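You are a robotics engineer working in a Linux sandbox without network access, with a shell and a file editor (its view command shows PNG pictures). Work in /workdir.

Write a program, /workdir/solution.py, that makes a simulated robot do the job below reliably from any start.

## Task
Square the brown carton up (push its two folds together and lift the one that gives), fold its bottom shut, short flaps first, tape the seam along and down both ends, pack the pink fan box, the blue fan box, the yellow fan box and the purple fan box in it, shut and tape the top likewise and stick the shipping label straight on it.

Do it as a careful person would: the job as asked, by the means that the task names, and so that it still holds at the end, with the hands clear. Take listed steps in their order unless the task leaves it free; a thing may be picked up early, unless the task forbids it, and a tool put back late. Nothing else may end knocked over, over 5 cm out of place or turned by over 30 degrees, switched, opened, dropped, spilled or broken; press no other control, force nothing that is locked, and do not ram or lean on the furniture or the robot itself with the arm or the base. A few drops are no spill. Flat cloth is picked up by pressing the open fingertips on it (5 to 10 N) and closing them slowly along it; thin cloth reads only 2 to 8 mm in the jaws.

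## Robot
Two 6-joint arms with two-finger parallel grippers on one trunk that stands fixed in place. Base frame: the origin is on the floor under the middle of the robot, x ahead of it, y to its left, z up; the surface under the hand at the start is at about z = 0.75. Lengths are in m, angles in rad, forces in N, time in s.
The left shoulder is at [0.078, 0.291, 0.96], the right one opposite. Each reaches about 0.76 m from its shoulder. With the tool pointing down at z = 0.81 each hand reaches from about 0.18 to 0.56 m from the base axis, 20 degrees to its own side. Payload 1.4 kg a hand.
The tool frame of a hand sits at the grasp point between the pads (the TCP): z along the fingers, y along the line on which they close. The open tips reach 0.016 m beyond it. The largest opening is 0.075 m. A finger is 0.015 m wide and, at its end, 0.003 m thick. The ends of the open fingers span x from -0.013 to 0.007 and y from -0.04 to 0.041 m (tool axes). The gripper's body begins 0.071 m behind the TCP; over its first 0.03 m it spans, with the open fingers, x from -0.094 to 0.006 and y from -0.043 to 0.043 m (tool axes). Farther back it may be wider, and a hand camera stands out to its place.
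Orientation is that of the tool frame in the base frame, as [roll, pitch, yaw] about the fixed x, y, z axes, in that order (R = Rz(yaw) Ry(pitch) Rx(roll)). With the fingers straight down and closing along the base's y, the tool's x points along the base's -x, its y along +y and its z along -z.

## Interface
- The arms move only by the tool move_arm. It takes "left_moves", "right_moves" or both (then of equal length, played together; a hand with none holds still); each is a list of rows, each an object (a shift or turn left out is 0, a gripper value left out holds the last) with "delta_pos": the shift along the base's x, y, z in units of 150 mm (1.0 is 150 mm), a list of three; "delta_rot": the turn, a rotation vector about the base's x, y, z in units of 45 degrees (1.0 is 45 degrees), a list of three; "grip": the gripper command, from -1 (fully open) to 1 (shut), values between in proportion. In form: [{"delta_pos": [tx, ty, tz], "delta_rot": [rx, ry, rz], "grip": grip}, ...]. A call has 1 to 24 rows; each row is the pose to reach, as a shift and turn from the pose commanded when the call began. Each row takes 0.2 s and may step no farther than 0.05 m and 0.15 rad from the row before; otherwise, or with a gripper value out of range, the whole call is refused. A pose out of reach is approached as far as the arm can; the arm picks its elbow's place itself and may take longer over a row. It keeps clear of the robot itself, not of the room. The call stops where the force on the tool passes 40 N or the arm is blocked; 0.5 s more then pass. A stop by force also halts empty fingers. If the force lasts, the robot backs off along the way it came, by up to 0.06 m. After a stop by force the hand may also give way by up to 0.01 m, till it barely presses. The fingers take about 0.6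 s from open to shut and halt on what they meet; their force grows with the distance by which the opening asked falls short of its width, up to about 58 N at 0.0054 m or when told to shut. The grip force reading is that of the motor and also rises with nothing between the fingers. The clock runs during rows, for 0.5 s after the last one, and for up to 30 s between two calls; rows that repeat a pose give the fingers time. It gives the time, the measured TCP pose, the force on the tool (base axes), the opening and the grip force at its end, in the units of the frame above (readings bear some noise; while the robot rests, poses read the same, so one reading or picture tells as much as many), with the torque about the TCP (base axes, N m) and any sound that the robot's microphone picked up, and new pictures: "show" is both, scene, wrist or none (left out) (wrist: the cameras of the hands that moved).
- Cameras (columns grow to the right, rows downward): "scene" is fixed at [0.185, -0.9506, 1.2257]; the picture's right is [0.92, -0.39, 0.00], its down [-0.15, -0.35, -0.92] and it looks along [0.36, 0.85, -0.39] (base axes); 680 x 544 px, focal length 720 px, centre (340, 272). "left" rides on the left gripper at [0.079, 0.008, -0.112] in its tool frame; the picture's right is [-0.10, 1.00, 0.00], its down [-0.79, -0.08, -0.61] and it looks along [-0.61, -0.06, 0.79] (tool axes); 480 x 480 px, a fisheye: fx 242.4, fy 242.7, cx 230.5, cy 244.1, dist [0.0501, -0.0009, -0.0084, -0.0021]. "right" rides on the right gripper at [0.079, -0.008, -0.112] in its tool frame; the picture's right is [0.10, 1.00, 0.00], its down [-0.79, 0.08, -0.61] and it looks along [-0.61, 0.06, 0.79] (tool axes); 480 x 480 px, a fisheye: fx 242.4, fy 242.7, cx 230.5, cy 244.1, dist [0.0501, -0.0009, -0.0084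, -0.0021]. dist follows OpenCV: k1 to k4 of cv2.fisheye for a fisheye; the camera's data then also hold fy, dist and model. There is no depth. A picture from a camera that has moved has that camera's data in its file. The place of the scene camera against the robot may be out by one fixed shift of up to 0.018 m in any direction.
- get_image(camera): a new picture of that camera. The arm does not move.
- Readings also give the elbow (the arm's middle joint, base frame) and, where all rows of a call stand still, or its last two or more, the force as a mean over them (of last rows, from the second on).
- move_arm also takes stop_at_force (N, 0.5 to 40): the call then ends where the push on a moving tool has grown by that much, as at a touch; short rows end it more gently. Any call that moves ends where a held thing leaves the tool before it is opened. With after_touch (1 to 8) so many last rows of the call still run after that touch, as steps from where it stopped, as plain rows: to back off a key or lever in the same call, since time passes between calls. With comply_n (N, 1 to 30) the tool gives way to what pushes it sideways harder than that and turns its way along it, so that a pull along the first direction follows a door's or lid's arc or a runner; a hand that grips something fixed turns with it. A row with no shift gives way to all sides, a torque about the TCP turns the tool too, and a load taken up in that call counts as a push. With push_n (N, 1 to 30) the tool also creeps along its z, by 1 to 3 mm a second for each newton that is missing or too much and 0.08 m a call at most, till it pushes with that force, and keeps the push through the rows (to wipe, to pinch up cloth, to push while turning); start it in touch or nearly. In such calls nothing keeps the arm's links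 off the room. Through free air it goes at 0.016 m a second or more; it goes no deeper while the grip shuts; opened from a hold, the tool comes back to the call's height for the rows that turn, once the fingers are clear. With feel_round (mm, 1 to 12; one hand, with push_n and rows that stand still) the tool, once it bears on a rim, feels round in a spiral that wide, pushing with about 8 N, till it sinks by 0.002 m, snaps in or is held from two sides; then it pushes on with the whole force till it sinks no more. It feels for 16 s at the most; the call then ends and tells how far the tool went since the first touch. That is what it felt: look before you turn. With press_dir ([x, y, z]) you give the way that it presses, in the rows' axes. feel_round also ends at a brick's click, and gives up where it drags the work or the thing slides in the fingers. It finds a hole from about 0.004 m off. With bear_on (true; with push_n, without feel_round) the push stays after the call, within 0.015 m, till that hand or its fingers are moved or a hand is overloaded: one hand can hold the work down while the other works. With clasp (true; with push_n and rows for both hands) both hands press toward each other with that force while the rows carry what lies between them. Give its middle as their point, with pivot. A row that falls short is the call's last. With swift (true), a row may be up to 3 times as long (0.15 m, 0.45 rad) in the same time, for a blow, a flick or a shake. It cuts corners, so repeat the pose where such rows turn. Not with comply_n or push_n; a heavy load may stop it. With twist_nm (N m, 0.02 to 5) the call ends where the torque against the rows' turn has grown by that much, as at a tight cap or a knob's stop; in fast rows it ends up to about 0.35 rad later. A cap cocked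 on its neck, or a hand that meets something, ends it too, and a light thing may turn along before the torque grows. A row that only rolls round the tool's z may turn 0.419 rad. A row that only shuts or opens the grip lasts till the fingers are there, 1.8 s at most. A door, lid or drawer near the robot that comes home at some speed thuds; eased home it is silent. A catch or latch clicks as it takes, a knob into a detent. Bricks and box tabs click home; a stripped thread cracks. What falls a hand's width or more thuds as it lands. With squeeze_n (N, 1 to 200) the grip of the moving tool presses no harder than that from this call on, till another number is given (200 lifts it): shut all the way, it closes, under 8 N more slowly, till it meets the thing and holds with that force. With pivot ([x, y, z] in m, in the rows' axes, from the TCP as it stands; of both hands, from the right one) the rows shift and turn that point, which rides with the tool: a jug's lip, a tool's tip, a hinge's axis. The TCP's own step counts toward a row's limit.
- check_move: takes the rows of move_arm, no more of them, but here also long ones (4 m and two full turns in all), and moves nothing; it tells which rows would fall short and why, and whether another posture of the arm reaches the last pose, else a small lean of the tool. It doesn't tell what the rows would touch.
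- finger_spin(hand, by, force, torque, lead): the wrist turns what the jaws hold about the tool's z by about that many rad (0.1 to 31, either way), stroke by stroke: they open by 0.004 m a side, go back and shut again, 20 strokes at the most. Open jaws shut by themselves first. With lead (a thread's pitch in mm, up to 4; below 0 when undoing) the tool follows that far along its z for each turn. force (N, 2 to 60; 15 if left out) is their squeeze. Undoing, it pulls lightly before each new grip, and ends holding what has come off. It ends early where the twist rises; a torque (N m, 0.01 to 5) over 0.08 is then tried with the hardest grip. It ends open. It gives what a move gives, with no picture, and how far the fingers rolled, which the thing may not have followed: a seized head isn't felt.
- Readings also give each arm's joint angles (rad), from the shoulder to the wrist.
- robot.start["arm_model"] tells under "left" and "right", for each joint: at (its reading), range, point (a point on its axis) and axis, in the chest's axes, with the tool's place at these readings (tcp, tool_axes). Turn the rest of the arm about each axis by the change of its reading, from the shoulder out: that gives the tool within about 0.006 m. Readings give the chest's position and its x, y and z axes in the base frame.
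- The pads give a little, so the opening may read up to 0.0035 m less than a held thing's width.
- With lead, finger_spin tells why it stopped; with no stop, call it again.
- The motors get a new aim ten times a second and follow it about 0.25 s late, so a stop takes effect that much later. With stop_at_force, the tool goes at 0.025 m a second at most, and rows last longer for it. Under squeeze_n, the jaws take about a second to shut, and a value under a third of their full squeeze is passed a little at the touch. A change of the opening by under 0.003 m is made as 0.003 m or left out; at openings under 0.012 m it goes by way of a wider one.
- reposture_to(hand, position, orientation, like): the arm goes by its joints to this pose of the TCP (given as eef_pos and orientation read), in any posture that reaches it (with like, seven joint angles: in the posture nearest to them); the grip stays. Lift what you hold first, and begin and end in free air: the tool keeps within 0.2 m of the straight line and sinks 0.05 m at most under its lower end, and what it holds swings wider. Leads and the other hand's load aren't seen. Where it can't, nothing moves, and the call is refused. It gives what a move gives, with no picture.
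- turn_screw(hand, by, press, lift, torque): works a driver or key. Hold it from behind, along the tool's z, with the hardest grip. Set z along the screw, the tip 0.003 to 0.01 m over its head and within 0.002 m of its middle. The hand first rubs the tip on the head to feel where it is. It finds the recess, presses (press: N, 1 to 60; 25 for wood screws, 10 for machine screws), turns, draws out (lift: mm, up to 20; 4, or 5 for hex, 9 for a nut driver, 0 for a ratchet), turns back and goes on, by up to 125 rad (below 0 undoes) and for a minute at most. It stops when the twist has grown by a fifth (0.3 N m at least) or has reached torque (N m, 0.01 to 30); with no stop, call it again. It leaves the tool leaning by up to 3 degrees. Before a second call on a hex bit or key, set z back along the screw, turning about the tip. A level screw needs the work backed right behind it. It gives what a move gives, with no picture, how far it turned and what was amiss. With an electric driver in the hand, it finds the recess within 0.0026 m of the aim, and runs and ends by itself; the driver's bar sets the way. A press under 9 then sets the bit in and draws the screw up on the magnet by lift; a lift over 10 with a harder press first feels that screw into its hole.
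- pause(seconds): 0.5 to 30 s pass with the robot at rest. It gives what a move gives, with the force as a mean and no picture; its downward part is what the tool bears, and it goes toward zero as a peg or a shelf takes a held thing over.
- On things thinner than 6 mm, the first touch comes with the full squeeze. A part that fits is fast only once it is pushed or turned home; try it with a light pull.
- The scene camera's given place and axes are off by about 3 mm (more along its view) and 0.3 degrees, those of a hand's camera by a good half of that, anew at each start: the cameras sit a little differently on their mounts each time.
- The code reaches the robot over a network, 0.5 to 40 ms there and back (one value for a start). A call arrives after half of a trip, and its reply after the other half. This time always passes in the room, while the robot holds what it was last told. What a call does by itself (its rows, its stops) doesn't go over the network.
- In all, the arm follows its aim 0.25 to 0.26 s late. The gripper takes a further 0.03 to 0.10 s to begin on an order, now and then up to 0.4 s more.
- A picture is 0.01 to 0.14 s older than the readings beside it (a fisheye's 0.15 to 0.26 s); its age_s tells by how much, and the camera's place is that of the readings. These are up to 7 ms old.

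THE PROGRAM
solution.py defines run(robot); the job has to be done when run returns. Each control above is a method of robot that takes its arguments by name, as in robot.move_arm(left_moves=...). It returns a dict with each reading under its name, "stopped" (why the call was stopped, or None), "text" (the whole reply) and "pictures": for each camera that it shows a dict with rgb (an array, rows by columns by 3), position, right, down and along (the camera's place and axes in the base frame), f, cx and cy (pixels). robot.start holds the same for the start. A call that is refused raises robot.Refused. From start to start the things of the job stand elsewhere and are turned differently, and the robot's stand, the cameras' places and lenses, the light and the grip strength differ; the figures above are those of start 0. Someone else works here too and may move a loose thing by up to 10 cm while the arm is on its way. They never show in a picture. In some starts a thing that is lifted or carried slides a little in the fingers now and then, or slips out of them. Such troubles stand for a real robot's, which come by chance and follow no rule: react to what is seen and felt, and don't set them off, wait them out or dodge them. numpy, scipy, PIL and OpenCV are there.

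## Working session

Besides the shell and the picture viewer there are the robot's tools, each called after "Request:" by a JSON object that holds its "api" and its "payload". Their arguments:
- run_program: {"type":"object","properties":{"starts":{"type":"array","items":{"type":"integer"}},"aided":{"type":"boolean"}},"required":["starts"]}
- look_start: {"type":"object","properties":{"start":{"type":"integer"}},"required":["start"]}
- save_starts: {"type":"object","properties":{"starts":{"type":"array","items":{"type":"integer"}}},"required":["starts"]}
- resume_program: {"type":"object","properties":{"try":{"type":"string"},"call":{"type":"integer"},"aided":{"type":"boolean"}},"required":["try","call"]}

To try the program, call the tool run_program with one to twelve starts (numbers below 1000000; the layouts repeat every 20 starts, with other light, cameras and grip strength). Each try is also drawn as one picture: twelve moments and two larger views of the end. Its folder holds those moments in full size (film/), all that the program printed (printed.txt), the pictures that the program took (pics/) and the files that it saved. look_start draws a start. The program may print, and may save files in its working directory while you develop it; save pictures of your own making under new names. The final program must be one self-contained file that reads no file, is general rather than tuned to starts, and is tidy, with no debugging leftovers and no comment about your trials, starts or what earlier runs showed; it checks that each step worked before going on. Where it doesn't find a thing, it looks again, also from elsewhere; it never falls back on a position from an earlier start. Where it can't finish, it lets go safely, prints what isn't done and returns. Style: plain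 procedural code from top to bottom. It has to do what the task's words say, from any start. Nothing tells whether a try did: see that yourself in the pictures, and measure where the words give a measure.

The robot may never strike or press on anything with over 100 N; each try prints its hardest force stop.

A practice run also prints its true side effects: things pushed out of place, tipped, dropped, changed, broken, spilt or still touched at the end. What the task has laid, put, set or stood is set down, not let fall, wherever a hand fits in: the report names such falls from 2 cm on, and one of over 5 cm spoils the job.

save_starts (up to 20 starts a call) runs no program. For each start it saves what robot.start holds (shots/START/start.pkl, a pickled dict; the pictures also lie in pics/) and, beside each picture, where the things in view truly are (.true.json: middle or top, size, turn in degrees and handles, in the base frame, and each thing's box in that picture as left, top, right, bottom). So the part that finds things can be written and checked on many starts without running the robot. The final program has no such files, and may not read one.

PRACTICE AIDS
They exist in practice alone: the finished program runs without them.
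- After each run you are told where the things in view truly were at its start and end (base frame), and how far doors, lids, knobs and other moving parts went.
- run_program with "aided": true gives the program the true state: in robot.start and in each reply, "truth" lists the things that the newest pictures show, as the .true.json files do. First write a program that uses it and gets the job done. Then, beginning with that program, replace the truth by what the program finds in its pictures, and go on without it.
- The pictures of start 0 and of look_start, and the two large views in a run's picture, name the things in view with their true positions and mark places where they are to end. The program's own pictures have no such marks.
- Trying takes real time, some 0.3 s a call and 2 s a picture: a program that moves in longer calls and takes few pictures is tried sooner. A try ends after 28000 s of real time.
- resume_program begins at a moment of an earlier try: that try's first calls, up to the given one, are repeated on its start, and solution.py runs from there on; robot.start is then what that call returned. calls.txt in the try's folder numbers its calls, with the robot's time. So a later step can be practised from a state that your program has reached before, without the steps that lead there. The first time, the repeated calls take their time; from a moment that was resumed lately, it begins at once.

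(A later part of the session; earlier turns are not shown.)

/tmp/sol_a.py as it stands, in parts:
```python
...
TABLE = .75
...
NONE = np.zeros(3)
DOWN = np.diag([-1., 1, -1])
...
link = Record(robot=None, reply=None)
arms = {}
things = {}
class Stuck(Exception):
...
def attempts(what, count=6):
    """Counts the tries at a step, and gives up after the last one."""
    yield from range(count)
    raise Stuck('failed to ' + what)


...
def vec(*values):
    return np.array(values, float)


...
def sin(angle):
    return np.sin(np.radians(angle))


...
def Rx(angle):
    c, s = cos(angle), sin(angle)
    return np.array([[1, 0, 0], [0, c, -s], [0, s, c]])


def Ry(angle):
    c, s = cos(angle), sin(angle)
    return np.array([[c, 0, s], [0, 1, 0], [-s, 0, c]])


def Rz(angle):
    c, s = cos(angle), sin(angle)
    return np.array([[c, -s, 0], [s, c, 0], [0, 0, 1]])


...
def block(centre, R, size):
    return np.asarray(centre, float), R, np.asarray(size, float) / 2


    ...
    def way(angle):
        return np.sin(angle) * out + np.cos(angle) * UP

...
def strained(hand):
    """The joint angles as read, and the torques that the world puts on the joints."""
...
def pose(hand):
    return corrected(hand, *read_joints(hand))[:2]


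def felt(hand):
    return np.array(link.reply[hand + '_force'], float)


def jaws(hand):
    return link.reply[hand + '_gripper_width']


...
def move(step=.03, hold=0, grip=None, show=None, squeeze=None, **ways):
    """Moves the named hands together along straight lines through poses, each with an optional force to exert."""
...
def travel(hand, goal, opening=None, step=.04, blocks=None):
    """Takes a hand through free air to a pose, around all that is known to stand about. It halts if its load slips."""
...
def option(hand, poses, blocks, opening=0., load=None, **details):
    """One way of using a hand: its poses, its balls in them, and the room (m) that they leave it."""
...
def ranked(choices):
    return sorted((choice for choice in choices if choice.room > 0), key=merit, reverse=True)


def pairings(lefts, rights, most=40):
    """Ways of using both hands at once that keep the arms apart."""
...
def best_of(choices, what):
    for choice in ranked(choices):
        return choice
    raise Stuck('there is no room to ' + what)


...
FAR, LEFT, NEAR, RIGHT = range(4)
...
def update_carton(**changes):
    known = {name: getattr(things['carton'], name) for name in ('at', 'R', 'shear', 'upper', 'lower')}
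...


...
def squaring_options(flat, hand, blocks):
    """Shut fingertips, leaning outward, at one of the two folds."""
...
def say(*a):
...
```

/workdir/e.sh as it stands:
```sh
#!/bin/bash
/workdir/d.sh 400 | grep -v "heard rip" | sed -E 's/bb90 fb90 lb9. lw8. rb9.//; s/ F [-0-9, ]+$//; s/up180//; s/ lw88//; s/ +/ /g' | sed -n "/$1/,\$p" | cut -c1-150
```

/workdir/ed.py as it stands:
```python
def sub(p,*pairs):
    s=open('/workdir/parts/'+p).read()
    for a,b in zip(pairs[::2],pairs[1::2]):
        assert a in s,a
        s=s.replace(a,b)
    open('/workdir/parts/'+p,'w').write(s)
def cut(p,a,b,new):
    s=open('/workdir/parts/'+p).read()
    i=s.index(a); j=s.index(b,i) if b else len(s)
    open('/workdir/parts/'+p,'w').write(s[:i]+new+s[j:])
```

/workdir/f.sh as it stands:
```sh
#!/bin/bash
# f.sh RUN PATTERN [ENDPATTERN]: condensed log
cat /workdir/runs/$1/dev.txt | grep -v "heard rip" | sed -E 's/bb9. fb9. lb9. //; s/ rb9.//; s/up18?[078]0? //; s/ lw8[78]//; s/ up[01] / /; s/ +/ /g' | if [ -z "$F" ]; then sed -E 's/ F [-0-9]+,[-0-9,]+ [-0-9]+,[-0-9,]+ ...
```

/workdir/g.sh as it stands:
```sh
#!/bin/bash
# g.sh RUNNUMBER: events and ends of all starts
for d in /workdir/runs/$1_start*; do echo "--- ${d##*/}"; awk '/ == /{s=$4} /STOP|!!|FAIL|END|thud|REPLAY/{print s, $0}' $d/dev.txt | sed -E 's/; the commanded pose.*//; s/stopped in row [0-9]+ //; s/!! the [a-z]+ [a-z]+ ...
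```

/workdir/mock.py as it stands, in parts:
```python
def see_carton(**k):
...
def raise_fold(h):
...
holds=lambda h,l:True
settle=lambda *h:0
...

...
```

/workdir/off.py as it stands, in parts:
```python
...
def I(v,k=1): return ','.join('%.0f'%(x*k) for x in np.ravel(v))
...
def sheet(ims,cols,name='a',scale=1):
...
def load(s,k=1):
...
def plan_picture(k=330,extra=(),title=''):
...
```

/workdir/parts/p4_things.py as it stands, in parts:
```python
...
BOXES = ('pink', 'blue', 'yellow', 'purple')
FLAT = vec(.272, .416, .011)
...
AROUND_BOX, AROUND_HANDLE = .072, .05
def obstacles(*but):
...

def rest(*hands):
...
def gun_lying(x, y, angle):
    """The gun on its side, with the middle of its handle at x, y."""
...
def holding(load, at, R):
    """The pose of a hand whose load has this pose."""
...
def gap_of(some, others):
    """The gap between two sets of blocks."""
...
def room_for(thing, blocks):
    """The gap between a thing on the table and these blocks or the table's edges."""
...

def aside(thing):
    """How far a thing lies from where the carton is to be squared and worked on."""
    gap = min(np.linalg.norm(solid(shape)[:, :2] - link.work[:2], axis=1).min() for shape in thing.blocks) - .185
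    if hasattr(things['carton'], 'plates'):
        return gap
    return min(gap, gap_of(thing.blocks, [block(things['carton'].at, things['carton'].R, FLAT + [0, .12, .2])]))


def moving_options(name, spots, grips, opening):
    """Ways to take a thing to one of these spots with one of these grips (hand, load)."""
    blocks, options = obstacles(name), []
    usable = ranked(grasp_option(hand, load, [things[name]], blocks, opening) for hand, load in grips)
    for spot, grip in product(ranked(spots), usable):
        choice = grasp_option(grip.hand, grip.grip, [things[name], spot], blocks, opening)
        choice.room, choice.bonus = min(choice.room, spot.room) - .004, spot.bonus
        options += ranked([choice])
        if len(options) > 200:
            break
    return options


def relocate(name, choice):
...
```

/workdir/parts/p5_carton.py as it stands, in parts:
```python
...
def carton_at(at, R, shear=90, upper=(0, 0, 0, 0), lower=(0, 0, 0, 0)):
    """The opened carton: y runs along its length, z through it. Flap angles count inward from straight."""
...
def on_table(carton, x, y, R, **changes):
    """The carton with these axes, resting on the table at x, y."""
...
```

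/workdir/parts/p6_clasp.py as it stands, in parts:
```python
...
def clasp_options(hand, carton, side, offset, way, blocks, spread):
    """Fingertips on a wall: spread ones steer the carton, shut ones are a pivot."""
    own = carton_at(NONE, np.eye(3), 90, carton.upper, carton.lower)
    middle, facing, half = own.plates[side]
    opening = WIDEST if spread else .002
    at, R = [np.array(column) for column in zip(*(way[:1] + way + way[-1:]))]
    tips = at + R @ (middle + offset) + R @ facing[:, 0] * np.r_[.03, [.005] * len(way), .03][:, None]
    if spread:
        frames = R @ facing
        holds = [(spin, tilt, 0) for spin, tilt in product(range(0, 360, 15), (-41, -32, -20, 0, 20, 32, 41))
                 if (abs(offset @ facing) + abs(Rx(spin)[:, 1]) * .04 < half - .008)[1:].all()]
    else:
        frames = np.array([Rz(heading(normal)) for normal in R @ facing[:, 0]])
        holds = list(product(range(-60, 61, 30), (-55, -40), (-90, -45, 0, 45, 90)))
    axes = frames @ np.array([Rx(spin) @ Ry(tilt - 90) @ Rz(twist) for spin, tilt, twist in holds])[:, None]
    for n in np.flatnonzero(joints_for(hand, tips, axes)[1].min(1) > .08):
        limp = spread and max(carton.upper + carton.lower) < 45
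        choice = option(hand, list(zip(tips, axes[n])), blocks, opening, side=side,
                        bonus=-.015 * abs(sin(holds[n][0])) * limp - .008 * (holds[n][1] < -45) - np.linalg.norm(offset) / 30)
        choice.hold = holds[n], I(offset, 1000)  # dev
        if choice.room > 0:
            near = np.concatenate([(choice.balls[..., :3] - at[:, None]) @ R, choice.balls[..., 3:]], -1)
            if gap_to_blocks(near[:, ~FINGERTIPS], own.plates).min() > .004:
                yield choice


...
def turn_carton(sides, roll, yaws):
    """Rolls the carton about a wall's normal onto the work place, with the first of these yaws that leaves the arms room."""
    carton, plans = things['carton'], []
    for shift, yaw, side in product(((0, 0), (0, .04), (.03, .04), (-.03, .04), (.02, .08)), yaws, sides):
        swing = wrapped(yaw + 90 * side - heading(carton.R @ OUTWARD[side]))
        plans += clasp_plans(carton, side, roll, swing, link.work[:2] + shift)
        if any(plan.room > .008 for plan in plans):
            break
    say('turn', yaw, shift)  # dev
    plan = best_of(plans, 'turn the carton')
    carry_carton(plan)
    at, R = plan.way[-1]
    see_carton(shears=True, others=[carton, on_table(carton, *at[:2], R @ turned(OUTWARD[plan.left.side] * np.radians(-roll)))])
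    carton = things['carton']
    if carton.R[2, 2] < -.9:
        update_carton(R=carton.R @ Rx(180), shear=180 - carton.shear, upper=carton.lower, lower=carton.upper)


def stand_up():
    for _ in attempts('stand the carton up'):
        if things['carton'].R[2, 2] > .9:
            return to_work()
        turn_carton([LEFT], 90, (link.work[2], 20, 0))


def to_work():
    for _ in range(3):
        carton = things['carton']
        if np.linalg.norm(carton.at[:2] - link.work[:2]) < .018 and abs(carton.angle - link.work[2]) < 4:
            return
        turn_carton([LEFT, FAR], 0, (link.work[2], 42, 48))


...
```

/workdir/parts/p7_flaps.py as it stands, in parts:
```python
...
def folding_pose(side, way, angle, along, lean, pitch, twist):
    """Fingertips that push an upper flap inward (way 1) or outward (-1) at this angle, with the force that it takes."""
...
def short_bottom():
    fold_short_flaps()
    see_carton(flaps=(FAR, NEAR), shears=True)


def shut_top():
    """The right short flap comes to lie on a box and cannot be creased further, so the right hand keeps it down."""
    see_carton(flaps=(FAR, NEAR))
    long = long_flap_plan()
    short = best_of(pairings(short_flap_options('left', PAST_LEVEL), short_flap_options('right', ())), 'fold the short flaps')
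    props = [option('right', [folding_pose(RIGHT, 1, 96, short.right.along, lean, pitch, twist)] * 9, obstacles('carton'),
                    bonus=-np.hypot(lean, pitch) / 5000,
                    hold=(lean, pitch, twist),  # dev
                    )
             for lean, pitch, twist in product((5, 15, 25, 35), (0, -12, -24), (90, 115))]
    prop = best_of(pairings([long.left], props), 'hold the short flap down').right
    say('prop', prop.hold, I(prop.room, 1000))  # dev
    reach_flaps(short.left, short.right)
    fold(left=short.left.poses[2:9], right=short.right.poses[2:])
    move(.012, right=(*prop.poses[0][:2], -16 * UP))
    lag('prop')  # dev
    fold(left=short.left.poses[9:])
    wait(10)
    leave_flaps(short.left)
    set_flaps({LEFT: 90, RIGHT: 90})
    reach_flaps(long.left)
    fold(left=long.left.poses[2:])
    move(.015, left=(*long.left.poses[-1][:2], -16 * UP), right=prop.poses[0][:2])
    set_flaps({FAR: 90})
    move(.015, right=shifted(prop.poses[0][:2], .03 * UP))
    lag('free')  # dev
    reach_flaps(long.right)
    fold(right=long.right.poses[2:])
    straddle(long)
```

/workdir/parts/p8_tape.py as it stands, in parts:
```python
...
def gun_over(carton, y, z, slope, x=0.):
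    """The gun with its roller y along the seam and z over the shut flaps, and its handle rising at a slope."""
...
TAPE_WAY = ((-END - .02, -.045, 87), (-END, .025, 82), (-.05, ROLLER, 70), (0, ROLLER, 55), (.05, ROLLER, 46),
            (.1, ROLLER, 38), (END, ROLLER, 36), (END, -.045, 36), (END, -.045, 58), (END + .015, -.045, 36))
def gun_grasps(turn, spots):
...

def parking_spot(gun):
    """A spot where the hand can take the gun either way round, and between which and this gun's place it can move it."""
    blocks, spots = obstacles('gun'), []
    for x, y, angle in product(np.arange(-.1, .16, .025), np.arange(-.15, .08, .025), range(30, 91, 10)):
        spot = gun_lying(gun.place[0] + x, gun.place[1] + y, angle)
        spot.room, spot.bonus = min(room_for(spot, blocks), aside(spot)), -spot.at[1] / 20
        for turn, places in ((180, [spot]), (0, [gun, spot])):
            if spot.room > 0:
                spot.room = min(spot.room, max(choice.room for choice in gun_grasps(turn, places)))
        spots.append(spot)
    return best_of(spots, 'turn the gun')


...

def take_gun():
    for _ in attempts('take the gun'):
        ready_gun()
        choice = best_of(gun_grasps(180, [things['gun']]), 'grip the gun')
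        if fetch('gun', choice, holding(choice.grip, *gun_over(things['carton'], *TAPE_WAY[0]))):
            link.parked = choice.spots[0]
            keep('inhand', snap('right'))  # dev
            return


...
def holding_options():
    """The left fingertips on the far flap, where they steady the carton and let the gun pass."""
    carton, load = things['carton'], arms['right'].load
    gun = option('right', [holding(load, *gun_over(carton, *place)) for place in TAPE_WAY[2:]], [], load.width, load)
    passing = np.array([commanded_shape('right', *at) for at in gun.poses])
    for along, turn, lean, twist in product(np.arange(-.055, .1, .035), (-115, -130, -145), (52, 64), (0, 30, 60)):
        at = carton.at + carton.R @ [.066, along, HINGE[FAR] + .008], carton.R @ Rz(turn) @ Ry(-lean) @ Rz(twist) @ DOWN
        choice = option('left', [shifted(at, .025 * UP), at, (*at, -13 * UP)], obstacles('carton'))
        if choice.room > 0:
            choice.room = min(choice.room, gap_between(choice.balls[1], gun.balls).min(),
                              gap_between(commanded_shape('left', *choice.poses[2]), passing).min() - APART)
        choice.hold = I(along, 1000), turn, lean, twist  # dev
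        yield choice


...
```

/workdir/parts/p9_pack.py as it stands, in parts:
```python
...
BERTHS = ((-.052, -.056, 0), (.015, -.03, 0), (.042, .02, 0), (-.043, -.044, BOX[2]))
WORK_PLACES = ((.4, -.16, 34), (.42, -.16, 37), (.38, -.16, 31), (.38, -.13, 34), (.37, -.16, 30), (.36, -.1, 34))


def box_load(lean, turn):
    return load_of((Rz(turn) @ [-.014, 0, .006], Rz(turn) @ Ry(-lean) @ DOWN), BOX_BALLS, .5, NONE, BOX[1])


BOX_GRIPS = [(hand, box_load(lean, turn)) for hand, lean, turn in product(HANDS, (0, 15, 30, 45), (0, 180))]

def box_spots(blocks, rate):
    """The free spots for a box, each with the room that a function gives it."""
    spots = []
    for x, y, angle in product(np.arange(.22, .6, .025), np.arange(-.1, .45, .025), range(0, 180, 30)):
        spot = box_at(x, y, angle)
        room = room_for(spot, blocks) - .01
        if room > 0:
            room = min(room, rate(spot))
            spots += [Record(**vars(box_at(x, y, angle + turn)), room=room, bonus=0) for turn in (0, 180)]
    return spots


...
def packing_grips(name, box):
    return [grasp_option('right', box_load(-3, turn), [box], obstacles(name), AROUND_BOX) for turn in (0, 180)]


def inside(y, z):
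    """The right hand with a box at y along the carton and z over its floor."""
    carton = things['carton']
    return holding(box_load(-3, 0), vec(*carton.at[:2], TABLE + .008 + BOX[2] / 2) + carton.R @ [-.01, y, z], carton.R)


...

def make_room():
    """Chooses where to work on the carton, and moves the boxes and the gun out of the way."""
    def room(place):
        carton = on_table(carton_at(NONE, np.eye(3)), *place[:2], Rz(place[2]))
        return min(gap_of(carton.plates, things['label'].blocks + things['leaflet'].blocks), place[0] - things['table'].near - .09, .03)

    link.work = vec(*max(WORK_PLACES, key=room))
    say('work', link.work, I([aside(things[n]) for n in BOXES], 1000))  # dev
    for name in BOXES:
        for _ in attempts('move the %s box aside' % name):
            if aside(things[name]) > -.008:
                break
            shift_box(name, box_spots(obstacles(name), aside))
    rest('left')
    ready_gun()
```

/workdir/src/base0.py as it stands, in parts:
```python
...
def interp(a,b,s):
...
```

```bash
cd /workdir && python3 - <<'E'
from ed import *
sub('p8_tape.py','(-115, -130, -145), (52, 64), (0, 30, 60)','(-115, -123, -131, -140), (52, 60, 68), (0, 30, 60)')
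sub('p9_pack.py','box_load(-3,','box_load(5,','[-.01, y, z]','[-.005, y, z]')
E
python3 - <<'E'
from off import *
load('058_start4',7)
for x,y in ((.4,-.16),(.37,-.16),(.38,-.13),(.39,-.11),(.37,-.09),(.39,-.08),(.4,-.06)):
  out=[]
  for a in range(26,52,4):
    things['carton']=c=on_table(carton_at(NONE,np.eye(3),upper=[90]*4),x,y,Rz(a)); l=arms['right'].load
    g=option('right',[holding(l,*gun_over(c,*p)) for p in TAPE_WAY],obstacles('carton'),l.width,l)
    try: h=max(o.room for o in holding_options())
    except Exception: h=-.099
    things['carton']=c=on_table(carton_at(NONE,np.eye(3),upper=[90]*4,lower=[90]*4),x,y,Rz(a))
    g2=option('right',[holding(l,*gun_over(c,*p)) for p in TAPE_WAY],obstacles('carton'),l.width,l)
    try: h2=max(o.room for o in holding_options())
    except Exception: h2=-.099
    out.append('%d:%s'%(a,I([g.room,h,g2.room,h2],1000)))
  print(x,y,*out)
E
```

```text
0.4 -0.16 26:43,-0,24,5 30:47,11,24,17 34:41,28,24,32 38:30,36,24,36 42:23,38,23,38 46:12,38,12,38 50:3,38,3,38
0.37 -0.16 26:34,6,24,10 30:29,21,24,22 34:17,34,17,35 38:5,38,5,38 42:-8,38,-8,38 46:-19,38,-19,38 50:-29,38,-29,38
0.38 -0.13 26:36,-0,24,-3 30:38,6,24,9 34:25,18,24,22 38:14,35,14,36 42:3,38,3,38 46:-8,38,-8,38 50:-18,38,-18,38
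0.39 -0.11 26:38,-0,24,-2 30:42,-1,24,-1 34:33,9,24,10 38:22,23,22,26 42:12,36,12,36 46:2,38,2,38 50:-7,38,-7,38
0.37 -0.09 26:33,-1,24,-1 30:32,-2,24,-2 34:18,1,18,1 38:5,16,5,12 42:-4,32,-4,30 46:-13,38,-13,38 50:-28,38,-28,38
0.39 -0.08 26:38,-2,24,-4 30:42,-4,24,-5 34:35,-4,24,-2 38:22,9,22,7 42:12,22,12,21 46:4,36,4,36 50:-6,38,-6,38
0.4 -0.06 26:40,-0,24,-0 30:44,-1,24,-3 34:41,-1,24,-2 38:32,-2,24,-3 42:20,11,20,7 46:12,26,12,24 50:5,38,5,37
```

```bash
cd /workdir && sed -n '/^def plan_picture/,$p' off.py | head -14; rm -f pics/a.png; python3 - <<'E'
from off import *
ims=[]
for s in (0,1,12,16,5,15,17,18):
    load(s); ims.append(plan_picture(k=290,title=str(s),extra=on_table(carton_at(NONE,np.eye(3)),.4,-.16,Rz(38)).blocks[:4]))
sheet(ims,4)
E
```

```text
def plan_picture(k=330,extra=(),title=''):
    W=np.full((int(.85*k),int(1.25*k),3),255,np.uint8)
    def P(p): return (int((.48-p[1])*k),int((.9-p[0])*k))
    col=dict(pink=(255,100,160),blue=(0,0,255),yellow=(200,180,0),purple=(140,0,200),carton=(160,100,0),gun=(255,0,0),label=(0,140,140))
    def draw(b,c): cv2.polylines(W,[cv2.convexHull(np.array([P(p) for p in corners_of(b)]))],True,c,1)
    for n,t in things.items():
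        for b in t.blocks: draw(b,col.get(n,(130,130,130)))
    for b in extra: draw(b,(0,190,0))
    draw(FIXED[0],(0,0,0)); t=things['table']; cv2.polylines(W,[np.array([P((t.near,-1)),P((t.near,t.left)),P((1,t.left))])],False,(0,120,0),1)
    for h in HANDS: cv2.circle(W,P(SHOULDER[h]),int(.52*k),(215,215,215),1)
    cv2.putText(W,str(title),(5,20),0,.6,(0,0,0)); return W
```

View /workdir/pics/a.png

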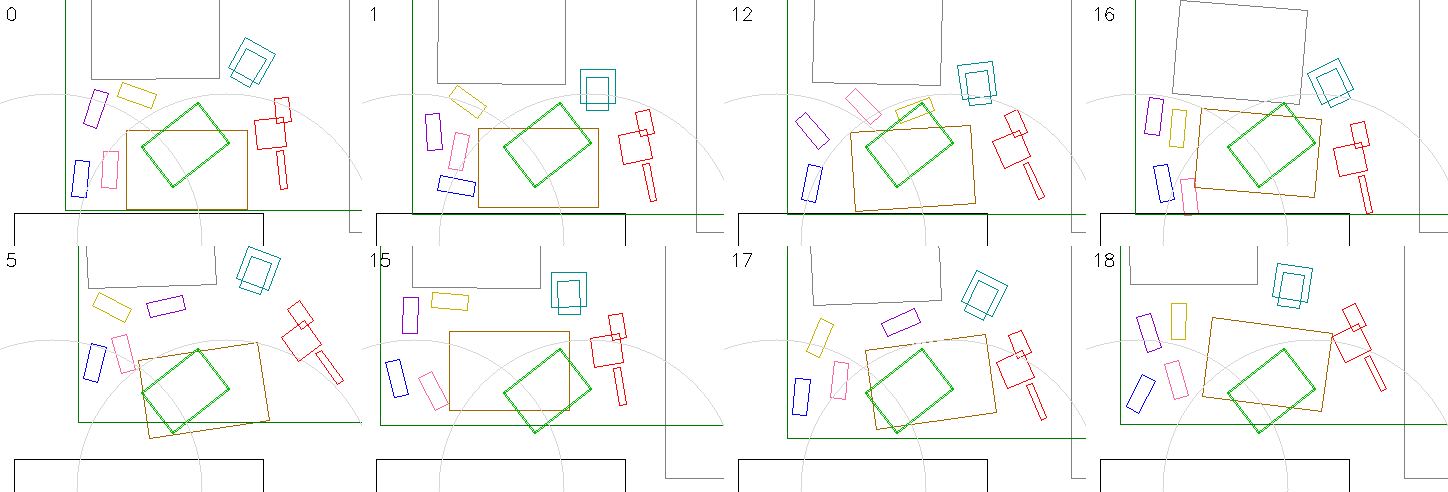

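```bash
cd /workdir && python3 - <<'E'
from ed import *
cut('p4_things.py','def aside(','def moving_options','''def reserved():
    """The room that the work on the carton takes and, while it lies flat, that of the hands at its folds."""
    carton, (x, y, yaw) = things['carton'], link.work
    zones = [block([x, y, TABLE], Rz(yaw + turn), [.23, .32, .2]) for turn in (0, 20)]
    if not hasattr(carton, 'plates'):
        zones.append(block(carton.at, carton.R, [.07, FLAT[1] + .12, .2]))
    return zones


''')
sub('p4_things.py',"choice.room, choice.bonus = min(","choice.name, choice.room, choice.bonus = name, min(")
cut('p8_tape.py','def parking_spot','def take_gun','''def parking_spot(gun, places, turns):
    """The best of these places to move the gun to, where the hand can then take it with each of these turns."""
    blocks, spots = obstacles('gun') + reserved(), []
    for place in places:
        spot = gun_lying(*place)
        spot.room, spot.bonus = room_for(spot, blocks), -spot.at[1] / 20
        for turn, where in [(turn, [spot]) for turn in turns] + [(0, [gun, spot])]:
            if spot.room > 0:
                spot.room = min(spot.room, max(choice.room for choice in gun_grasps(turn, where)))
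        spots.append(spot)
    return best_of(spots, 'move the gun')


def move_gun(spot):
    relocate('gun', best_of(gun_grasps(0, [things['gun'], spot]), 'grip the gun'))


def ready_gun():
    """Turns the gun on the table till the hand can take it the other way round, as taping needs."""
    for _ in attempts('turn the gun'):
        gun = things['gun']
        if gap_of(gun.blocks, reserved()) > -.01 and ranked(gun_grasps(180, [gun])):
            return
        move_gun(parking_spot(gun, product(np.arange(.22, .52, .02), np.arange(-.68, -.42, .02), range(30, 91, 10)), [180]))


''')
cut('p9_pack.py','def make_room',None,'''def clear_boxes():
    """Moves the boxes out of the reserved room, as far as that can be done now."""
    for _ in range(8):
        options = [choice for name in BOXES if gap_of(things[name].blocks, reserved()) < -.003
                   for choice in moving_options(name, box_spots(obstacles(name) + reserved()), BOX_GRIPS, AROUND_BOX)]
        if not options:
            return
        choice = ranked(options)[0]
        relocate(choice.name, choice)
        rest(choice.hand)


def make_room():
    """Chooses where to work on the carton, and moves the boxes and the gun out of the way."""
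    def room(place):
        carton = on_table(carton_at(NONE, np.eye(3)), *place[:2], Rz(place[2]))
        return min(gap_of(carton.plates, things['label'].blocks + things['leaflet'].blocks), place[0] - things['table'].near - .09, .03)

    link.work, link.gun_home = vec(*max(WORK_PLACES, key=room)), things['gun']
    say('work', I(link.work * [100, 100, 1]), I([gap_of(things[n].blocks, reserved()) for n in BOXES + ('gun',)], 1000))  # dev
    clear_boxes()
    for _ in attempts('move the gun aside'):
        gun = things['gun']
        if max(choice.room for choice in squaring_options(things['carton'], 'right', gun.blocks)) > .008:
            return
        move_gun(parking_spot(gun, gun.place + list(product((-.03, 0, .03), (-.03, -.05, -.07), (-20, -10, 0))), []))


def ready_table():
    ready_gun()
    clear_boxes()
''')
cut('p9_pack.py','WORK_PLACES = ','\n\n\ndef box_load','WORK_PLACES = ((.4, -.16, 38), (.42, -.16, 40), (.385, -.16, 35), (.37, -.16, 32), (.39, -.11, 39), (.39, -.08, 42))')
sub('p9_pack.py','def box_spots(blocks, rate):','def box_spots(blocks, rate=lambda box: 1):','room=room, bonus=0)','room=room, bonus=y / 100)')
sub('p6_clasp.py','(-41, -32, -20, 0, 20, 32, 41)','(-40, -34, -27, -15, 0, 15, 27, 34, 40)',
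"""        choice = option(hand, list(zip(tips, axes[n])), blocks, opening, side=side,
                        bonus=-.015 * abs(sin(holds[n][0])) * limp - .008 * (holds[n][1] < -45) - np.linalg.norm(offset) / 30)
""","""        slippery = np.interp(abs(holds[n][1]), [27, 34, 40], [0, .003, .02]) if spread else .008 * (holds[n][1] < -45)
        choice = option(hand, list(zip(tips, axes[n])), blocks, opening, side=side,
                        bonus=-.015 * abs(sin(holds[n][0])) * limp - slippery - np.linalg.norm(offset) / 10)
""","if any(plan.room > .008 for plan in plans):","if any(plan.room > .008 and plan.bonus > -.017 for plan in plans):")
cut('p6_clasp.py','def to_work',None,'''def to_work(slack=3):
    """Brings the upright carton to where it is worked on, unless it stands about right. Tells whether it stood so."""
    for tries in range(3):
        carton = things['carton']
        if np.linalg.norm(carton.at[:2] - link.work[:2]) < .006 * slack and abs(carton.angle - link.work[2]) < slack:
            return not tries
        turn_carton([LEFT, FAR], 0, link.work[2] + vec(1, 8, 14))
    return False


def top_height():
    """Feels how high the carton is in its middle, down to a little under its rim."""
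    carton = things['carton']
    probes = [option(hand, [(vec(*carton.at[:2], TABLE + z), Rz(yaw) @ Ry(-lean) @ DOWN) for z in (.21, .15)],
                     obstacles('carton')) for hand, yaw, lean in product(['right'], (0, 30), (10, 20))]
    rest('left')
    above, below = best_of(probes, 'feel into the carton').poses
    travel('right', above, opening=.002)
    settle('right')
    move(.01, right=below)
    height = pose('right')[0][2] - TABLE
    say('top', I(height, 1000), I(felt('right')))  # dev
    move(right=above)
    return height


def flip():
    """Rolls the carton over in two steps. Its outline hardly shows which side is open, so a finger makes sure."""
    see_carton()
    for _ in attempts('turn the carton over', 10):
        carton = things['carton']
        if carton.lower[FAR] > 45:
            if top_height() < .163:
                to_work()
                return
            update_carton(upper=carton.lower, lower=carton.upper)
            see_carton(shears=True)
        turn_carton([FAR], 90, (50, 60, 70, 40))
''')
sub('p6_clasp.py',"""    if carton.R[2, 2] < -.9:
        update_carton(R=carton.R @ Rx(180), shear=180 - carton.shear, upper=carton.lower, lower=carton.upper)
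""","""    if carton.R[2, 2] < -.9:
        update_carton(R=carton.R @ Rx(180), shear=180 - carton.shear, upper=carton.lower, lower=carton.upper)
""","            return to_work()\n","            to_work()\n            return\n")
sub('p7_flaps.py',"""    see_carton(flaps=(FAR, NEAR), shears=True)
""","""    see_carton(flaps=(FAR, NEAR), shears=True)
    to_work(5)
""","""    props = [option('right', [folding_pose(RIGHT, 1, 96, short.right.along, lean, pitch, twist)] * 9, obstacles('carton'),
""","""    carton = things['carton']
    flaps = [carton_at(carton.at, carton.R, upper=[angle] * 4).plates[4 + 2 * FAR] for angle in range(0, 91, 10)]
    blocks = obstacles('carton') + flaps + [carton.plates[4 + 2 * NEAR]]
    props = [option('right', [folding_pose(RIGHT, 1, 96, short.right.along, lean, pitch, twist)] * 9, blocks,
""","(0, -12, -24), (90, 115))]","(0, -12, 12, 24), (115, 150, 180))]",
"    prop = best_of(pairings([long.left], props), 'hold the short flap down').right\n",
"""    props = [pair.right for pair in pairings([short.left], props) if pair.room > .005]
    prop = best_of(pairings([long.left], props), 'hold the short flap down').right
""")
E
echo 'STEPS = [survey, make_room, square_up, ready_table, stand_up, short_bottom, fold_long_flaps, take_gun, tape_seam, lay_gun_down, flip, splay_near_flap, pack_boxes, shut_top, take_gun, tape_seam, lay_gun_down]' > parts/pz_run.py
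echo "top0=top_height
def top_height(): top0(); return .15" >> mock.py; sed -i 's/SQ\\|work \\\[/SQ\\|work \\|prop (/' scan.sh
./mk.py 16; cp solution.py /tmp/sol_a.py; (seq 0 19 | xargs -P2 -n1 ./scan.sh > /tmp/scan.txt 2>&1 &) ; sleep 575; sort -n /tmp/scan.txt
```

```text
0 work 40,-16,38 -23,67,52,118,38 SQ 15 prop (25, 12, 150) 31 drags 1 clasps 19 29 9 9 13 #403 END t=903
1 work 40,-16,38 -16,6,105,70,21 SQ 11 prop (25, 12, 150) 31 drags 1 clasps 29 28 9 19 14 15 #409 END t=918
2 work 37,-16,32 -20,55,182,237,77 SQ 16 prop (25, 12, 150) 31 drags 1 clasps 21 30 12 11 7 13 #413 END t=903
3 work 39,-8,42 12,90,63,-24,-29 SQ 7 prop (25, 12, 150) 31 drags 0 clasps 9 26 13 10 16 #409 END t=887
4 work 40,-16,38 -10,24,180,101,-15 SQ 29 prop (25, 12, 150) 31 drags 1 clasps 39 8 8 18 #390 END t=858
5 work 42,-16,40 37,102,175,59,70 SQ 33 drags 0 clasps #49 room to move the gun ready_table ready_gun parking_spot
6 work 38,-16,35 13,92,69,108,-27 SQ 19 prop (25, 12, 150) 31 drags 0 clasps 23 31 12 13 12 9 #406 END t=884
7 work 40,-16,38 -5,109,135,63,45 SQ 31 prop (25, 12, 150) 31 drags 1 clasps 29 8 9 9 #398 END t=869
8 work 40,-16,38 23,92,198,188,65 SQ 25 prop (25, 12, 150) 31 drags 0 clasps 18 19 6 2 17 13 #402 END t=894
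9 work 40,-16,38 64,26,115,237,-17 SQ 10 prop (25, 12, 150) 31 drags 0 clasps 15 36 9 15 14 18 #413 END t=907
10 work 40,-16,38 19,39,104,141,40 SQ 25 prop (25, 12, 150) 31 drags 1 clasps 36 8 6 12 13 #393 END t=871
11 work 40,-16,38 12,145,187,145,-19 SQ 8 prop (25, 12, 150) 31 drags 0 clasps 10 29 9 8 18 #388 END t=870
12 work 40,-16,38 22,43,-75,72,24 SQ 13 drags 2 clasps 22 27 9 9 18 #221 room to reach the pink box pack_boxes pack shift_box drag
13 work 40,-16,38 -20,81,-3,103,36 SQ 22 prop (25, 12, 150) 31 drags 1 clasps 30 28 9 8 18 #396 END t=889
14 work 42,-16,40 4,89,146,65,-3 SQ 15 prop (25, 12, 150) 31 drags 2 clasps 32 7 11 17 #392 END t=865
15 work 42,-16,40 -14,90,174,106,-16 SQ 30 prop (25, 12, 150) 31 drags 2 clasps 30 14 8 30 #393 END t=877
16 work 37,-16,32 71,49,-12,77,-7 SQ 14 prop (25, 12, 150) 29 drags 0 clasps 14 9 12 14 18 18 #392 END t=850
17 work 40,-16,38 21,146,143,17,-26 SQ 18 drags 2 clasps 37 8 9 18 18 #303 room to reach the purple box pack_boxes pack shift_box drag
18 work 42,-16,40 30,127,26,102,8 SQ 30 prop (25, 12, 150) 31 drags 0 clasps 34 14 8 30 #374 END t=827
19 work 40,-16,38 -23,73,-81,73,19 SQ 11 prop (25, 12, 150) 31 drags 0 clasps 28 42 9 13 15 #391 END t=876
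```

Request:
{"api": "run_program", "payload": {"starts": [8,18,3], "aided": true}}

```text
start 8: the program ran to its end; ended at 160 s after 68 calls; force stops 1, the hardest at 40 N; side effects: none; picture: runs/059_start8/film.png
truly, at the start (base frame, m): brown carton middle [0.349, -0.012, 0.752], turned -78.0 degrees; pink fan box middle [0.429, 0.197, 0.77], turned -18.0 degrees; brown carton inside top [0.305, -0.022, 0.838], turned -78.0 degrees; blue fan box middle [0.363, 0.296, 0.77], turned -176.0 degrees; yellow fan box middle [0.627, 0.143, 0.77], turned -168.0 degrees; purple fan box middle [0.585, 0.262, 0.77], turned 5.0 degrees; shipping label middle [0.737, -0.292, 0.825], turned -122.0 degrees; brown carton back bottom flap middle [0.293, -0.198, 0.762], turned to 0.0 degrees (shut 90.0, open 0.0); brown carton back wall middle [0.385, -0.178, 0.762], turned to 178.0 degrees (shut 90.0, open 0.0); brown carton front bottom flap middle [0.257, -0.032, 0.752], turned to 0.0 degrees (shut 90.0, open 0.0); brown carton left bottom flap middle [0.254, 0.003, 0.759], turned to 0.0 degrees (shut 90.0, open 0.0); brown carton left wall middle [0.342, 0.022, 0.759], turned to 2.0 degrees (shut 90.0, open 0.0); brown carton back top flap middle [0.477, -0.158, 0.762], turned to 0.0 degrees (shut 90.0, open 0.0); brown carton front top flap middle [0.441, 0.008, 0.752], turned to 0.0 degrees (shut 90.0, open 0.0); brown carton left top flap middle [0.429, 0.041, 0.759], turned to 0.0 degrees (shut 90.0, open 0.0); red tape gun middle [0.465, -0.471, 0.779], turned 2.0 degrees
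truly, at the end (base frame, m): brown carton middle [0.346, 0.007, 0.752], turned -79.0 degrees; pink fan box middle [0.429, 0.197, 0.77], turned -18.0 degrees; brown carton inside top [0.302, -0.001, 0.838], turned -79.0 degrees; blue fan box middle [0.363, 0.296, 0.77], turned -176.0 degrees; yellow fan box middle [0.627, 0.143, 0.77], turned -168.0 degrees; purple fan box middle [0.585, 0.262, 0.77], turned 5.0 degrees; shipping label middle [0.737, -0.292, 0.825], turned -122.0 degrees; brown carton back top flap middle [0.471, -0.141, 0.762], turned to 0.0 degrees (shut 90.0, open 0.0); brown carton back wall middle [0.379, -0.159, 0.762], turned to 178.0 degrees (shut 90.0, open 0.0); brown carton left wall middle [0.339, 0.042, 0.759], turned to 2.0 degrees (shut 90.0, open 0.0); brown carton left bottom flap middle [0.251, 0.024, 0.759], turned to 0.0 degrees (shut 90.0, open 0.0); brown carton left top flap middle [0.427, 0.059, 0.759], turned to 0.0 degrees (shut 90.0, open 0.0); brown carton front bottom flap middle [0.254, -0.011, 0.752], turned to 0.0 degrees (shut 90.0, open 0.0); brown carton front top flap middle [0.438, 0.025, 0.752], turned to 0.0 degrees (shut 90.0, open 0.0); brown carton back bottom flap middle [0.287, -0.178, 0.762], turned to 0.0 degrees (shut 90.0, open 0.0); red tape gun middle [0.465, -0.471, 0.779], turned 2.0 degrees
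truly, parts that move: brown carton back bottom flap turns from 90 (shut) to 0 (open) degrees: 0 at the start, 0 to 0 on the way, 0 at the end; brown carton back wall turns from 90 (shut) to 0 (open) degrees: 178 at the start, 178 to 178 on the way, 178 at the end; brown carton front bottom flap turns from 90 (shut) to 0 (open) degrees: 0 at the start, 0 to 0 on the way, 0 at the end; brown carton left bottom flap turns from 90 (shut) to 0 (open) degrees: 0 at the start, 0 to 0 on the way, 0 at the end; brown carton left wall turns from 90 (shut) to 0 (open) degrees: 2 at the start, 2 to 2 on the way, 2 at the end; brown carton back top flap turns from 90 (shut) to 0 (open) degrees: 0 at the start, 0 to 0 on the way, 0 at the end; brown carton front top flap turns from 90 (shut) to 0 (open) degrees: 0 at the start, 0 to 0 on the way, 0 at the end; brown carton left top flap turns from 90 (shut) to 0 (open) degrees: 0 at the start, 0 to 0 on the way, 0 at the end

start 18: the program ran to its end; ended at 182 s after 77 calls; force stops 0; side effects: ec carton right is still touched; picture: runs/059_start18/film.png
truly, at the start (base frame, m): pink fan box middle [0.441, 0.166, 0.77], turned -164.0 degrees; brown carton inside top [0.46, -0.053, 0.838], turned -98.0 degrees; blue fan box middle [0.393, 0.29, 0.77], turned -27.0 degrees; yellow fan box middle [0.643, 0.158, 0.77], turned -1.0 degrees; purple fan box middle [0.604, 0.262, 0.77], turned -163.0 degrees; shipping label middle [0.75, -0.229, 0.825], turned -98.0 degrees; brown carton back bottom flap middle [0.388, -0.215, 0.762], turned to 0.0 degrees (shut 90.0, open 0.0); brown carton front bottom flap middle [0.411, -0.047, 0.752], turned to 0.0 degrees (shut 90.0, open 0.0); brown carton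 right bottom flap middle [0.388, -0.25, 0.755], turned to -0.0 degrees (shut 90.0, open 0.0); brown carton left bottom flap middle [0.42, -0.012, 0.759], turned to 0.0 degrees (shut 90.0, open 0.0); brown carton back wall middle [0.481, -0.228, 0.762], turned to 178.0 degrees (shut 90.0, open 0.0); brown carton right wall middle [0.477, -0.263, 0.755], turned to 2.0 degrees (shut 90.0, open 0.0); brown carton left wall middle [0.509, -0.025, 0.759], turned to 2.0 degrees (shut 90.0, open 0.0); brown carton back top flap middle [0.574, -0.24, 0.762], turned to 0.0 degrees (shut 90.0, open 0.0); brown carton front top flap middle [0.597, -0.072, 0.752], turned to 0.0 degrees (shut 90.0, open 0.0); brown carton right top flap middle [0.566, -0.275, 0.755], turned to -0.0 degrees (shut 90.0, open 0.0)
truly, at the end (base frame, m): brown carton middle [0.509, -0.062, 0.752], turned -97.0 degrees; pink fan box middle [0.441, 0.166, 0.77], turned -164.0 degrees; blue fan box middle [0.393, 0.29, 0.77], turned -27.0 degrees; yellow fan box middle [0.643, 0.158, 0.77], turned -1.0 degrees; purple fan box middle [0.604, 0.262, 0.77], turned -163.0 degrees; shipping label middle [0.75, -0.229, 0.825], turned -98.0 degrees; brown carton right wall middle [0.497, -0.166, 0.837], turned to 101.6 degrees (shut 90.0, open 0.0); brown carton right bottom flap middle [0.407, -0.156, 0.837], turned to -0.0 degrees (shut 90.0, open 0.0); brown carton back wall middle [0.512, -0.028, 0.922], turned to 78.4 degrees (shut 90.0, open 0.0); brown carton back bottom flap middle [0.419, -0.017, 0.922], turned to 0.0 degrees (shut 90.0, open 0.0); brown carton right top flap middle [0.586, -0.176, 0.837], turned to -0.0 degrees (shut 90.0, open 0.0); brown carton left bottom flap middle [0.435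, 0.086, 0.837], turned to -0.0 degrees (shut 90.0, open 0.0); brown carton left wall middle [0.524, 0.076, 0.837], turned to 101.6 degrees (shut 90.0, open 0.0); brown carton back top flap middle [0.606, -0.039, 0.922], turned to 0.0 degrees (shut 90.0, open 0.0); brown carton front bottom flap middle [0.415, -0.051, 0.752], turned to 0.2 degrees (shut 90.0, open 0.0); brown carton left top flap middle [0.614, 0.066, 0.837], turned to -0.0 degrees (shut 90.0, open 0.0)
truly, parts that move: brown carton back bottom flap turns from 90 (shut) to 0 (open) degrees: 0 at the start, 0 to 0 on the way, 0 at the end; brown carton front bottom flap turns from 90 (shut) to 0 (open) degrees: 0 at the start, 0 to 0.2 on the way, 0.2 at the end; brown carton right bottom flap turns from 90 (shut) to 0 (open) degrees: -0 at the start, -0 to -0 on the way, -0 at the end; brown carton left bottom flap turns from 90 (shut) to 0 (open) degrees: 0 at the start, 0 to 0 on the way, -0 at the end; brown carton back wall turns from 90 (shut) to 0 (open) degrees: 178 at the start, 46.4 to 178 on the way, 78.4 at the end; brown carton right wall turns from 90 (shut) to 0 (open) degrees: 2 at the start, 2 to 133.6 on the way, 101.6 at the end; brown carton left wall turns from 90 (shut) to 0 (open) degrees: 2 at the start, 2 to 133.6 on the way, 101.6 at the end; brown carton back top flap turns from 90 (shut) to 0 (open) degrees: 0 at the start, 0 to 0 on the way, 0 at the end

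start 3: the program ran to its end; ended at 1142 s after 578 calls; force stops 2, the hardest at 40 N; side effects: ec carton back top is still touched; ec carton front top is still touched; picture: runs/059_start3/film.png
truly, at the start (base frame, m): brown carton middle [0.302, -0.025, 0.752], turned -81.0 degrees; pink fan box middle [0.255, 0.201, 0.77], turned -3.0 degrees; brown carton inside top [0.258, -0.032, 0.838], turned -81.0 degrees; blue fan box middle [0.261, 0.283, 0.77], turned -5.0 degrees; yellow fan box middle [0.488, 0.164, 0.77], turned -15.0 degrees; purple fan box middle [0.53, 0.025, 0.77], turned -88.0 degrees; shipping label middle [0.54, -0.253, 0.825], turned -91.0 degrees; brown carton left wall middle [0.297, 0.01, 0.759], turned to 2.0 degrees (shut 90.0, open 0.0); brown carton back wall middle [0.329, -0.192, 0.762], turned to 178.0 degrees (shut 90.0, open 0.0); brown carton front top flap middle [0.395, -0.01, 0.752], turned to 0.0 degrees (shut 90.0, open 0.0); brown carton left top flap middle [0.386, 0.024, 0.759], turned to 0.0 degrees (shut 90.0, open 0.0); brown carton back top flap middle [0.421, -0.178, 0.762], turned to 0.0 degrees (shut 90.0, open 0.0); brown carton front bottom flap middle [0.209, -0.039, 0.752], turned to 0.0 degrees (shut 90.0, open 0.0); brown carton left bottom flap middle [0.208, -0.004, 0.759], turned to 0.0 degrees (shut 90.0, open 0.0); brown carton back bottom flap middle [0.236, -0.207, 0.762], turned to 0.0 degrees (shut 90.0, open 0.0); brown carton right wall middle [0.334, -0.227, 0.755], turned to 2.0 degrees (shut 90.0, open 0.0)
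truly, at the end (base frame, m): brown carton middle [0.335, -0.145, 0.802], turned 134.0 degrees; pink fan box middle [0.455, -0.14, 0.777], turned -132.0 degrees; brown carton inside top [0.397, -0.084, 0.758], turned 134.0 degrees; blue fan box middle [0.416, -0.108, 0.777], turned -132.0 degrees; yellow fan box middle [0.38, -0.071, 0.776], turned -132.0 degrees; purple fan box middle [0.424, -0.112, 0.817], turned -135.0 degrees; shipping label middle [0.54, -0.253, 0.825], turned -91.0 degrees; brown carton back top flap middle [0.424, -0.049, 0.853], turned to 90.3 degrees (shut 90.0, open 0.0); brown carton front top flap middle [0.334, -0.146, 0.896], turned to -2.2 degrees (shut 90.0, open 0.0); brown carton right top flap middle [0.341, -0.024, 0.849], turned to 90.6 degrees (shut 90.0, open 0.0); brown carton back wall middle [0.455, -0.019, 0.802], turned to 92.3 degrees (shut 90.0, open 0.0); brown carton right wall middle [0.31, 0.005, 0.802], turned to 87.7 degrees (shut 90.0, open 0.0); brown carton left top flap middle [0.449, -0.139, 0.849], turned to 90.0 degrees (shut 90.0, open 0.0); brown carton back bottom flap middle [0.424, -0.049, 0.752], turned to 90.0 degrees (shut 90.0, open 0.0); brown carton front bottom flap middle [0.366, -0.115, 0.752], turned to 90.0 degrees (shut 90.0, open 0.0); brown carton left bottom flap middle [0.449, -0.139, 0.755], turned to 89.7 degrees (shut 90.0, open 0.0)
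truly, parts that move: brown carton left wall turns from 90 (shut) to 0 (open) degrees: 2 at the start, 2 to 132.6 on the way, 87.7 at the end; brown carton back wall turns from 90 (shut) to 0 (open) degrees: 178 at the start, 47.4 to 178 on the way, 92.3 at the end; brown carton front top flap turns from 90 (shut) to 0 (open) degrees: 0 at the start, -107.9 to 1.6 on the way, -2.2 at the end; brown carton left top flap turns from 90 (shut) to 0 (open) degrees: 0 at the start, 0 to 97.4 on the way, 90 at the end; brown carton back top flap turns from 90 (shut) to 0 (open) degrees: 0 at the start, -0.5 to 90.3 on the way, 90.3 at the end; brown carton front bottom flap turns from 90 (shut) to 0 (open) degrees: 0 at the start, -1.5 to 90.4 on the way, 90 at the end; brown carton left bottom flap turns from 90 (shut) to 0 (open) degrees: 0 at the start, 0 to 150.2 on the way, 89.7 at the end; brown carton back bottom flap turns from 90 (shut) to 0 (open) degrees: 0 at the start, -1.7 to 90.5 on the way, 90 at the end
```

```bash
cd /workdir && ./g.sh 059
```

```text
--- 059_start18
square_up #77 FAIL Stuck failed to move the right arm square_up:1279 see_carton:1186 look_around:823 look:815 travel:441 attempts:38
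--- 059_start3
make_room #72 STOP (right hand): the force on the tool passed its limit at 40 N (the readings are from after the stop)
ready_table #126 STOP (right hand): the force on the tool passed its limit at 40 N (the readings are from after the stop)
shut_top #578 FAIL Stuck a flap does not give shut_top:1596 fold:1498
--- 059_start8
square_up #51 STOP (left hand): the force on the tool passed its limit at 40 N (the readings are from after the stop)
square_up #68 FAIL AttributeError 'types.SimpleNamespace' object has no attribute 'shear' square_up:1279 see_carton:1188 find_carton:1176
```

```bash
cd /workdir && F=1 ./f.sh 059_start8 "== 2" | cut -c1-110 | head -9; F=1 ./f.sh 059_start18 "over" | cut -c1-100|head -3; F=1 ./f.sh 059_start3 "== 13" | sed 's/bb90 fb90//; s/lb90//; s/C [-0-9,]* //' | tail -6; cat > lg.py <<'E'
from off import *
run,k,h,a,b=sys.argv[1:6]; load(run,int(k))
for r in pickle.load(open(f'runs/{run}/log.pkl','rb')):
    if int(a)<=r['call']<=int(b) and h+'_force' in r:
        link.reply=r; print(r['call'],I(pose(h)[0],1000),'F',I(felt(h)),'q',I(np.degrees(strained(h)[0])),'j',I(jaws(h),1000),(r['stopped'] or '')[:30],r.get('heard') or '')
E
python3 lg.py 059_start8 2 left 48 52; python3 lg.py 059_start3 1 right 69 73;  python3 lg.py 059_start3 1 right 124 127; python3 lg.py 059_start18 2 right 68 77; grep -n "^ *\(51\)\b" runs/059_start8/calls.txt | cut -c1-200
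```

```text
#47 == 2 square_up t=116
#51 STOP stopped in row 6 (left hand): the force on the tool passed its limit at 40 N (the readings are from a
#51 touch 5,4 0.015 0 22 C 368,-96,757 y12/1 up90 old F 0,0,2 1,-0,0
#53 miss 25 411 C 367,-93,757 y12/1 up90 old F -1,2,3 -3,-1,1
#55 miss 1 412 C 367,-93,757 y12/1 up90 old F -2,2,3 1,-2,-1
#56 2 5 375 4,-17,9 -9,21,7 C 366,-86,757 y12/1 up90 old F -0,0,0 -1,-0,1
#57 32 0 389 3,-4,2 0,-1,-0 C 366,-85,757 y12/1 up90 old F -0,-0,-0 -0,0,-1
#68 FAIL AttributeError 'types.SimpleNamespace' object has no attribute 'shear' square_up:1279 see_carton:1188
#68 over C 516,-4,815 y-6/-0 up90 lw134 F -0,0,-0 0,0,2
#69 back C 509,-75,838 y-6/0 up90 lw82 F 0,0,-0 0,-0,4
#77 FAIL Stuck failed to move the right arm square_up:1279 see_carton:1186 look_around:823 look:815 
#571 0 90 d11,0,1 d-9,11,-4 y-136/0 bb90 bt90 fb90 ft-55  lt97 rt91 F 0,2,9 -3,1,12
#573 free d10,-2,6 d2,-0,2 y-136/0 bb90 bt90 fb90 ft-55  lt90 rt91 F -0,2,19 2,-0,-1
#573 fold right (0.01, (15, 42), (-30, -30), 150) 38
#577 0 100 d10,-1,3 d-20,-14,3 y-136/0 old bb90 bt90 fb90 ft-59  lt90 rt91 F -0,1,18 -1,-9,4
#578 0 80 d9,-2,3 d28,-10,19 y-136/0 old bb90 bt90 fb90  lt90 rt91 F 5,6,18 1,-3,2
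#578 FAIL Stuck a flap does not give shut_top:1596 fold:1498
48 348,126,801 F 0,1,1 q -17,12,142,-1,-19,-40 j 2  
49 348,126,801 F 0,0,0 q -17,12,142,-1,-19,-40 j 2  
50 347,126,801 F -1,1,-0 q -17,12,142,-1,-19,-40 j 2  
51 348,125,755 F 0,0,2 q -17,23,144,-13,-19,-41 j 2 stopped in row 6 (left hand):  
52 351,124,758 F 1,0,0 q -17,23,144,-13,-19,-41 j 2  
69 288,-407,830 F -0,-0,0 q -23,8,128,39,3,-26 j 50  
70 290,-405,828 F -2,2,-0 q -22,9,127,39,3,-26 j 50  
71 287,-405,776 F -3,-0,4 q -22,17,132,27,3,-26 j 50  
72 281,-401,774 F 0,-0,-1 q -22,18,132,29,3,-26 j 50 stopped in row 1 (right hand): 
73 283,-403,774 F -2,2,2 q -23,18,132,28,3,-26 j 22  
124 259,-492,830 F -0,-0,-1 q -41,12,123,39,3,-27 j 49  
125 262,-492,832 F -0,0,-0 q -41,12,122,40,3,-27 j 49  
126 261,-490,778 F 0,-0,0 q -41,20,127,28,3,-27 j 49 stopped in row 6 (right hand): 
127 263,-493,778 F 0,-2,0 q -41,20,127,27,3,-27 j 22  
68 492,-68,882 F 0,0,2 q 23,20,115,-3,5,41 j 2  
69 483,-212,925 F 0,-0,4 q 1,7,121,6,20,25 j 2  
70 460,-265,930 F 0,0,-0 q -8,5,118,19,25,17 j 2  
71 460,-264,930 F 0,-0,-0 q -8,5,118,18,25,17 j 2  
72 460,-264,930 F 0,1,-1 q -8,5,118,18,25,17 j 2  
73 470,-152,927 F -1,1,3 q 3,13,118,4,44,-11 j 2  
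74 465,-147,927 F -0,-1,-1 q 4,13,118,4,46,-11 j 2  
75 465,-145,926 F 0,0,5 q 4,13,118,4,46,-11 j 2  
76 464,-143,926 F 1,-1,0 q 4,13,119,3,47,-10 j 2  
77 465,-144,925 F -3,2,4 q 4,13,118,3,46,-10 j 2  
51:51 136.7 s move_arm
```

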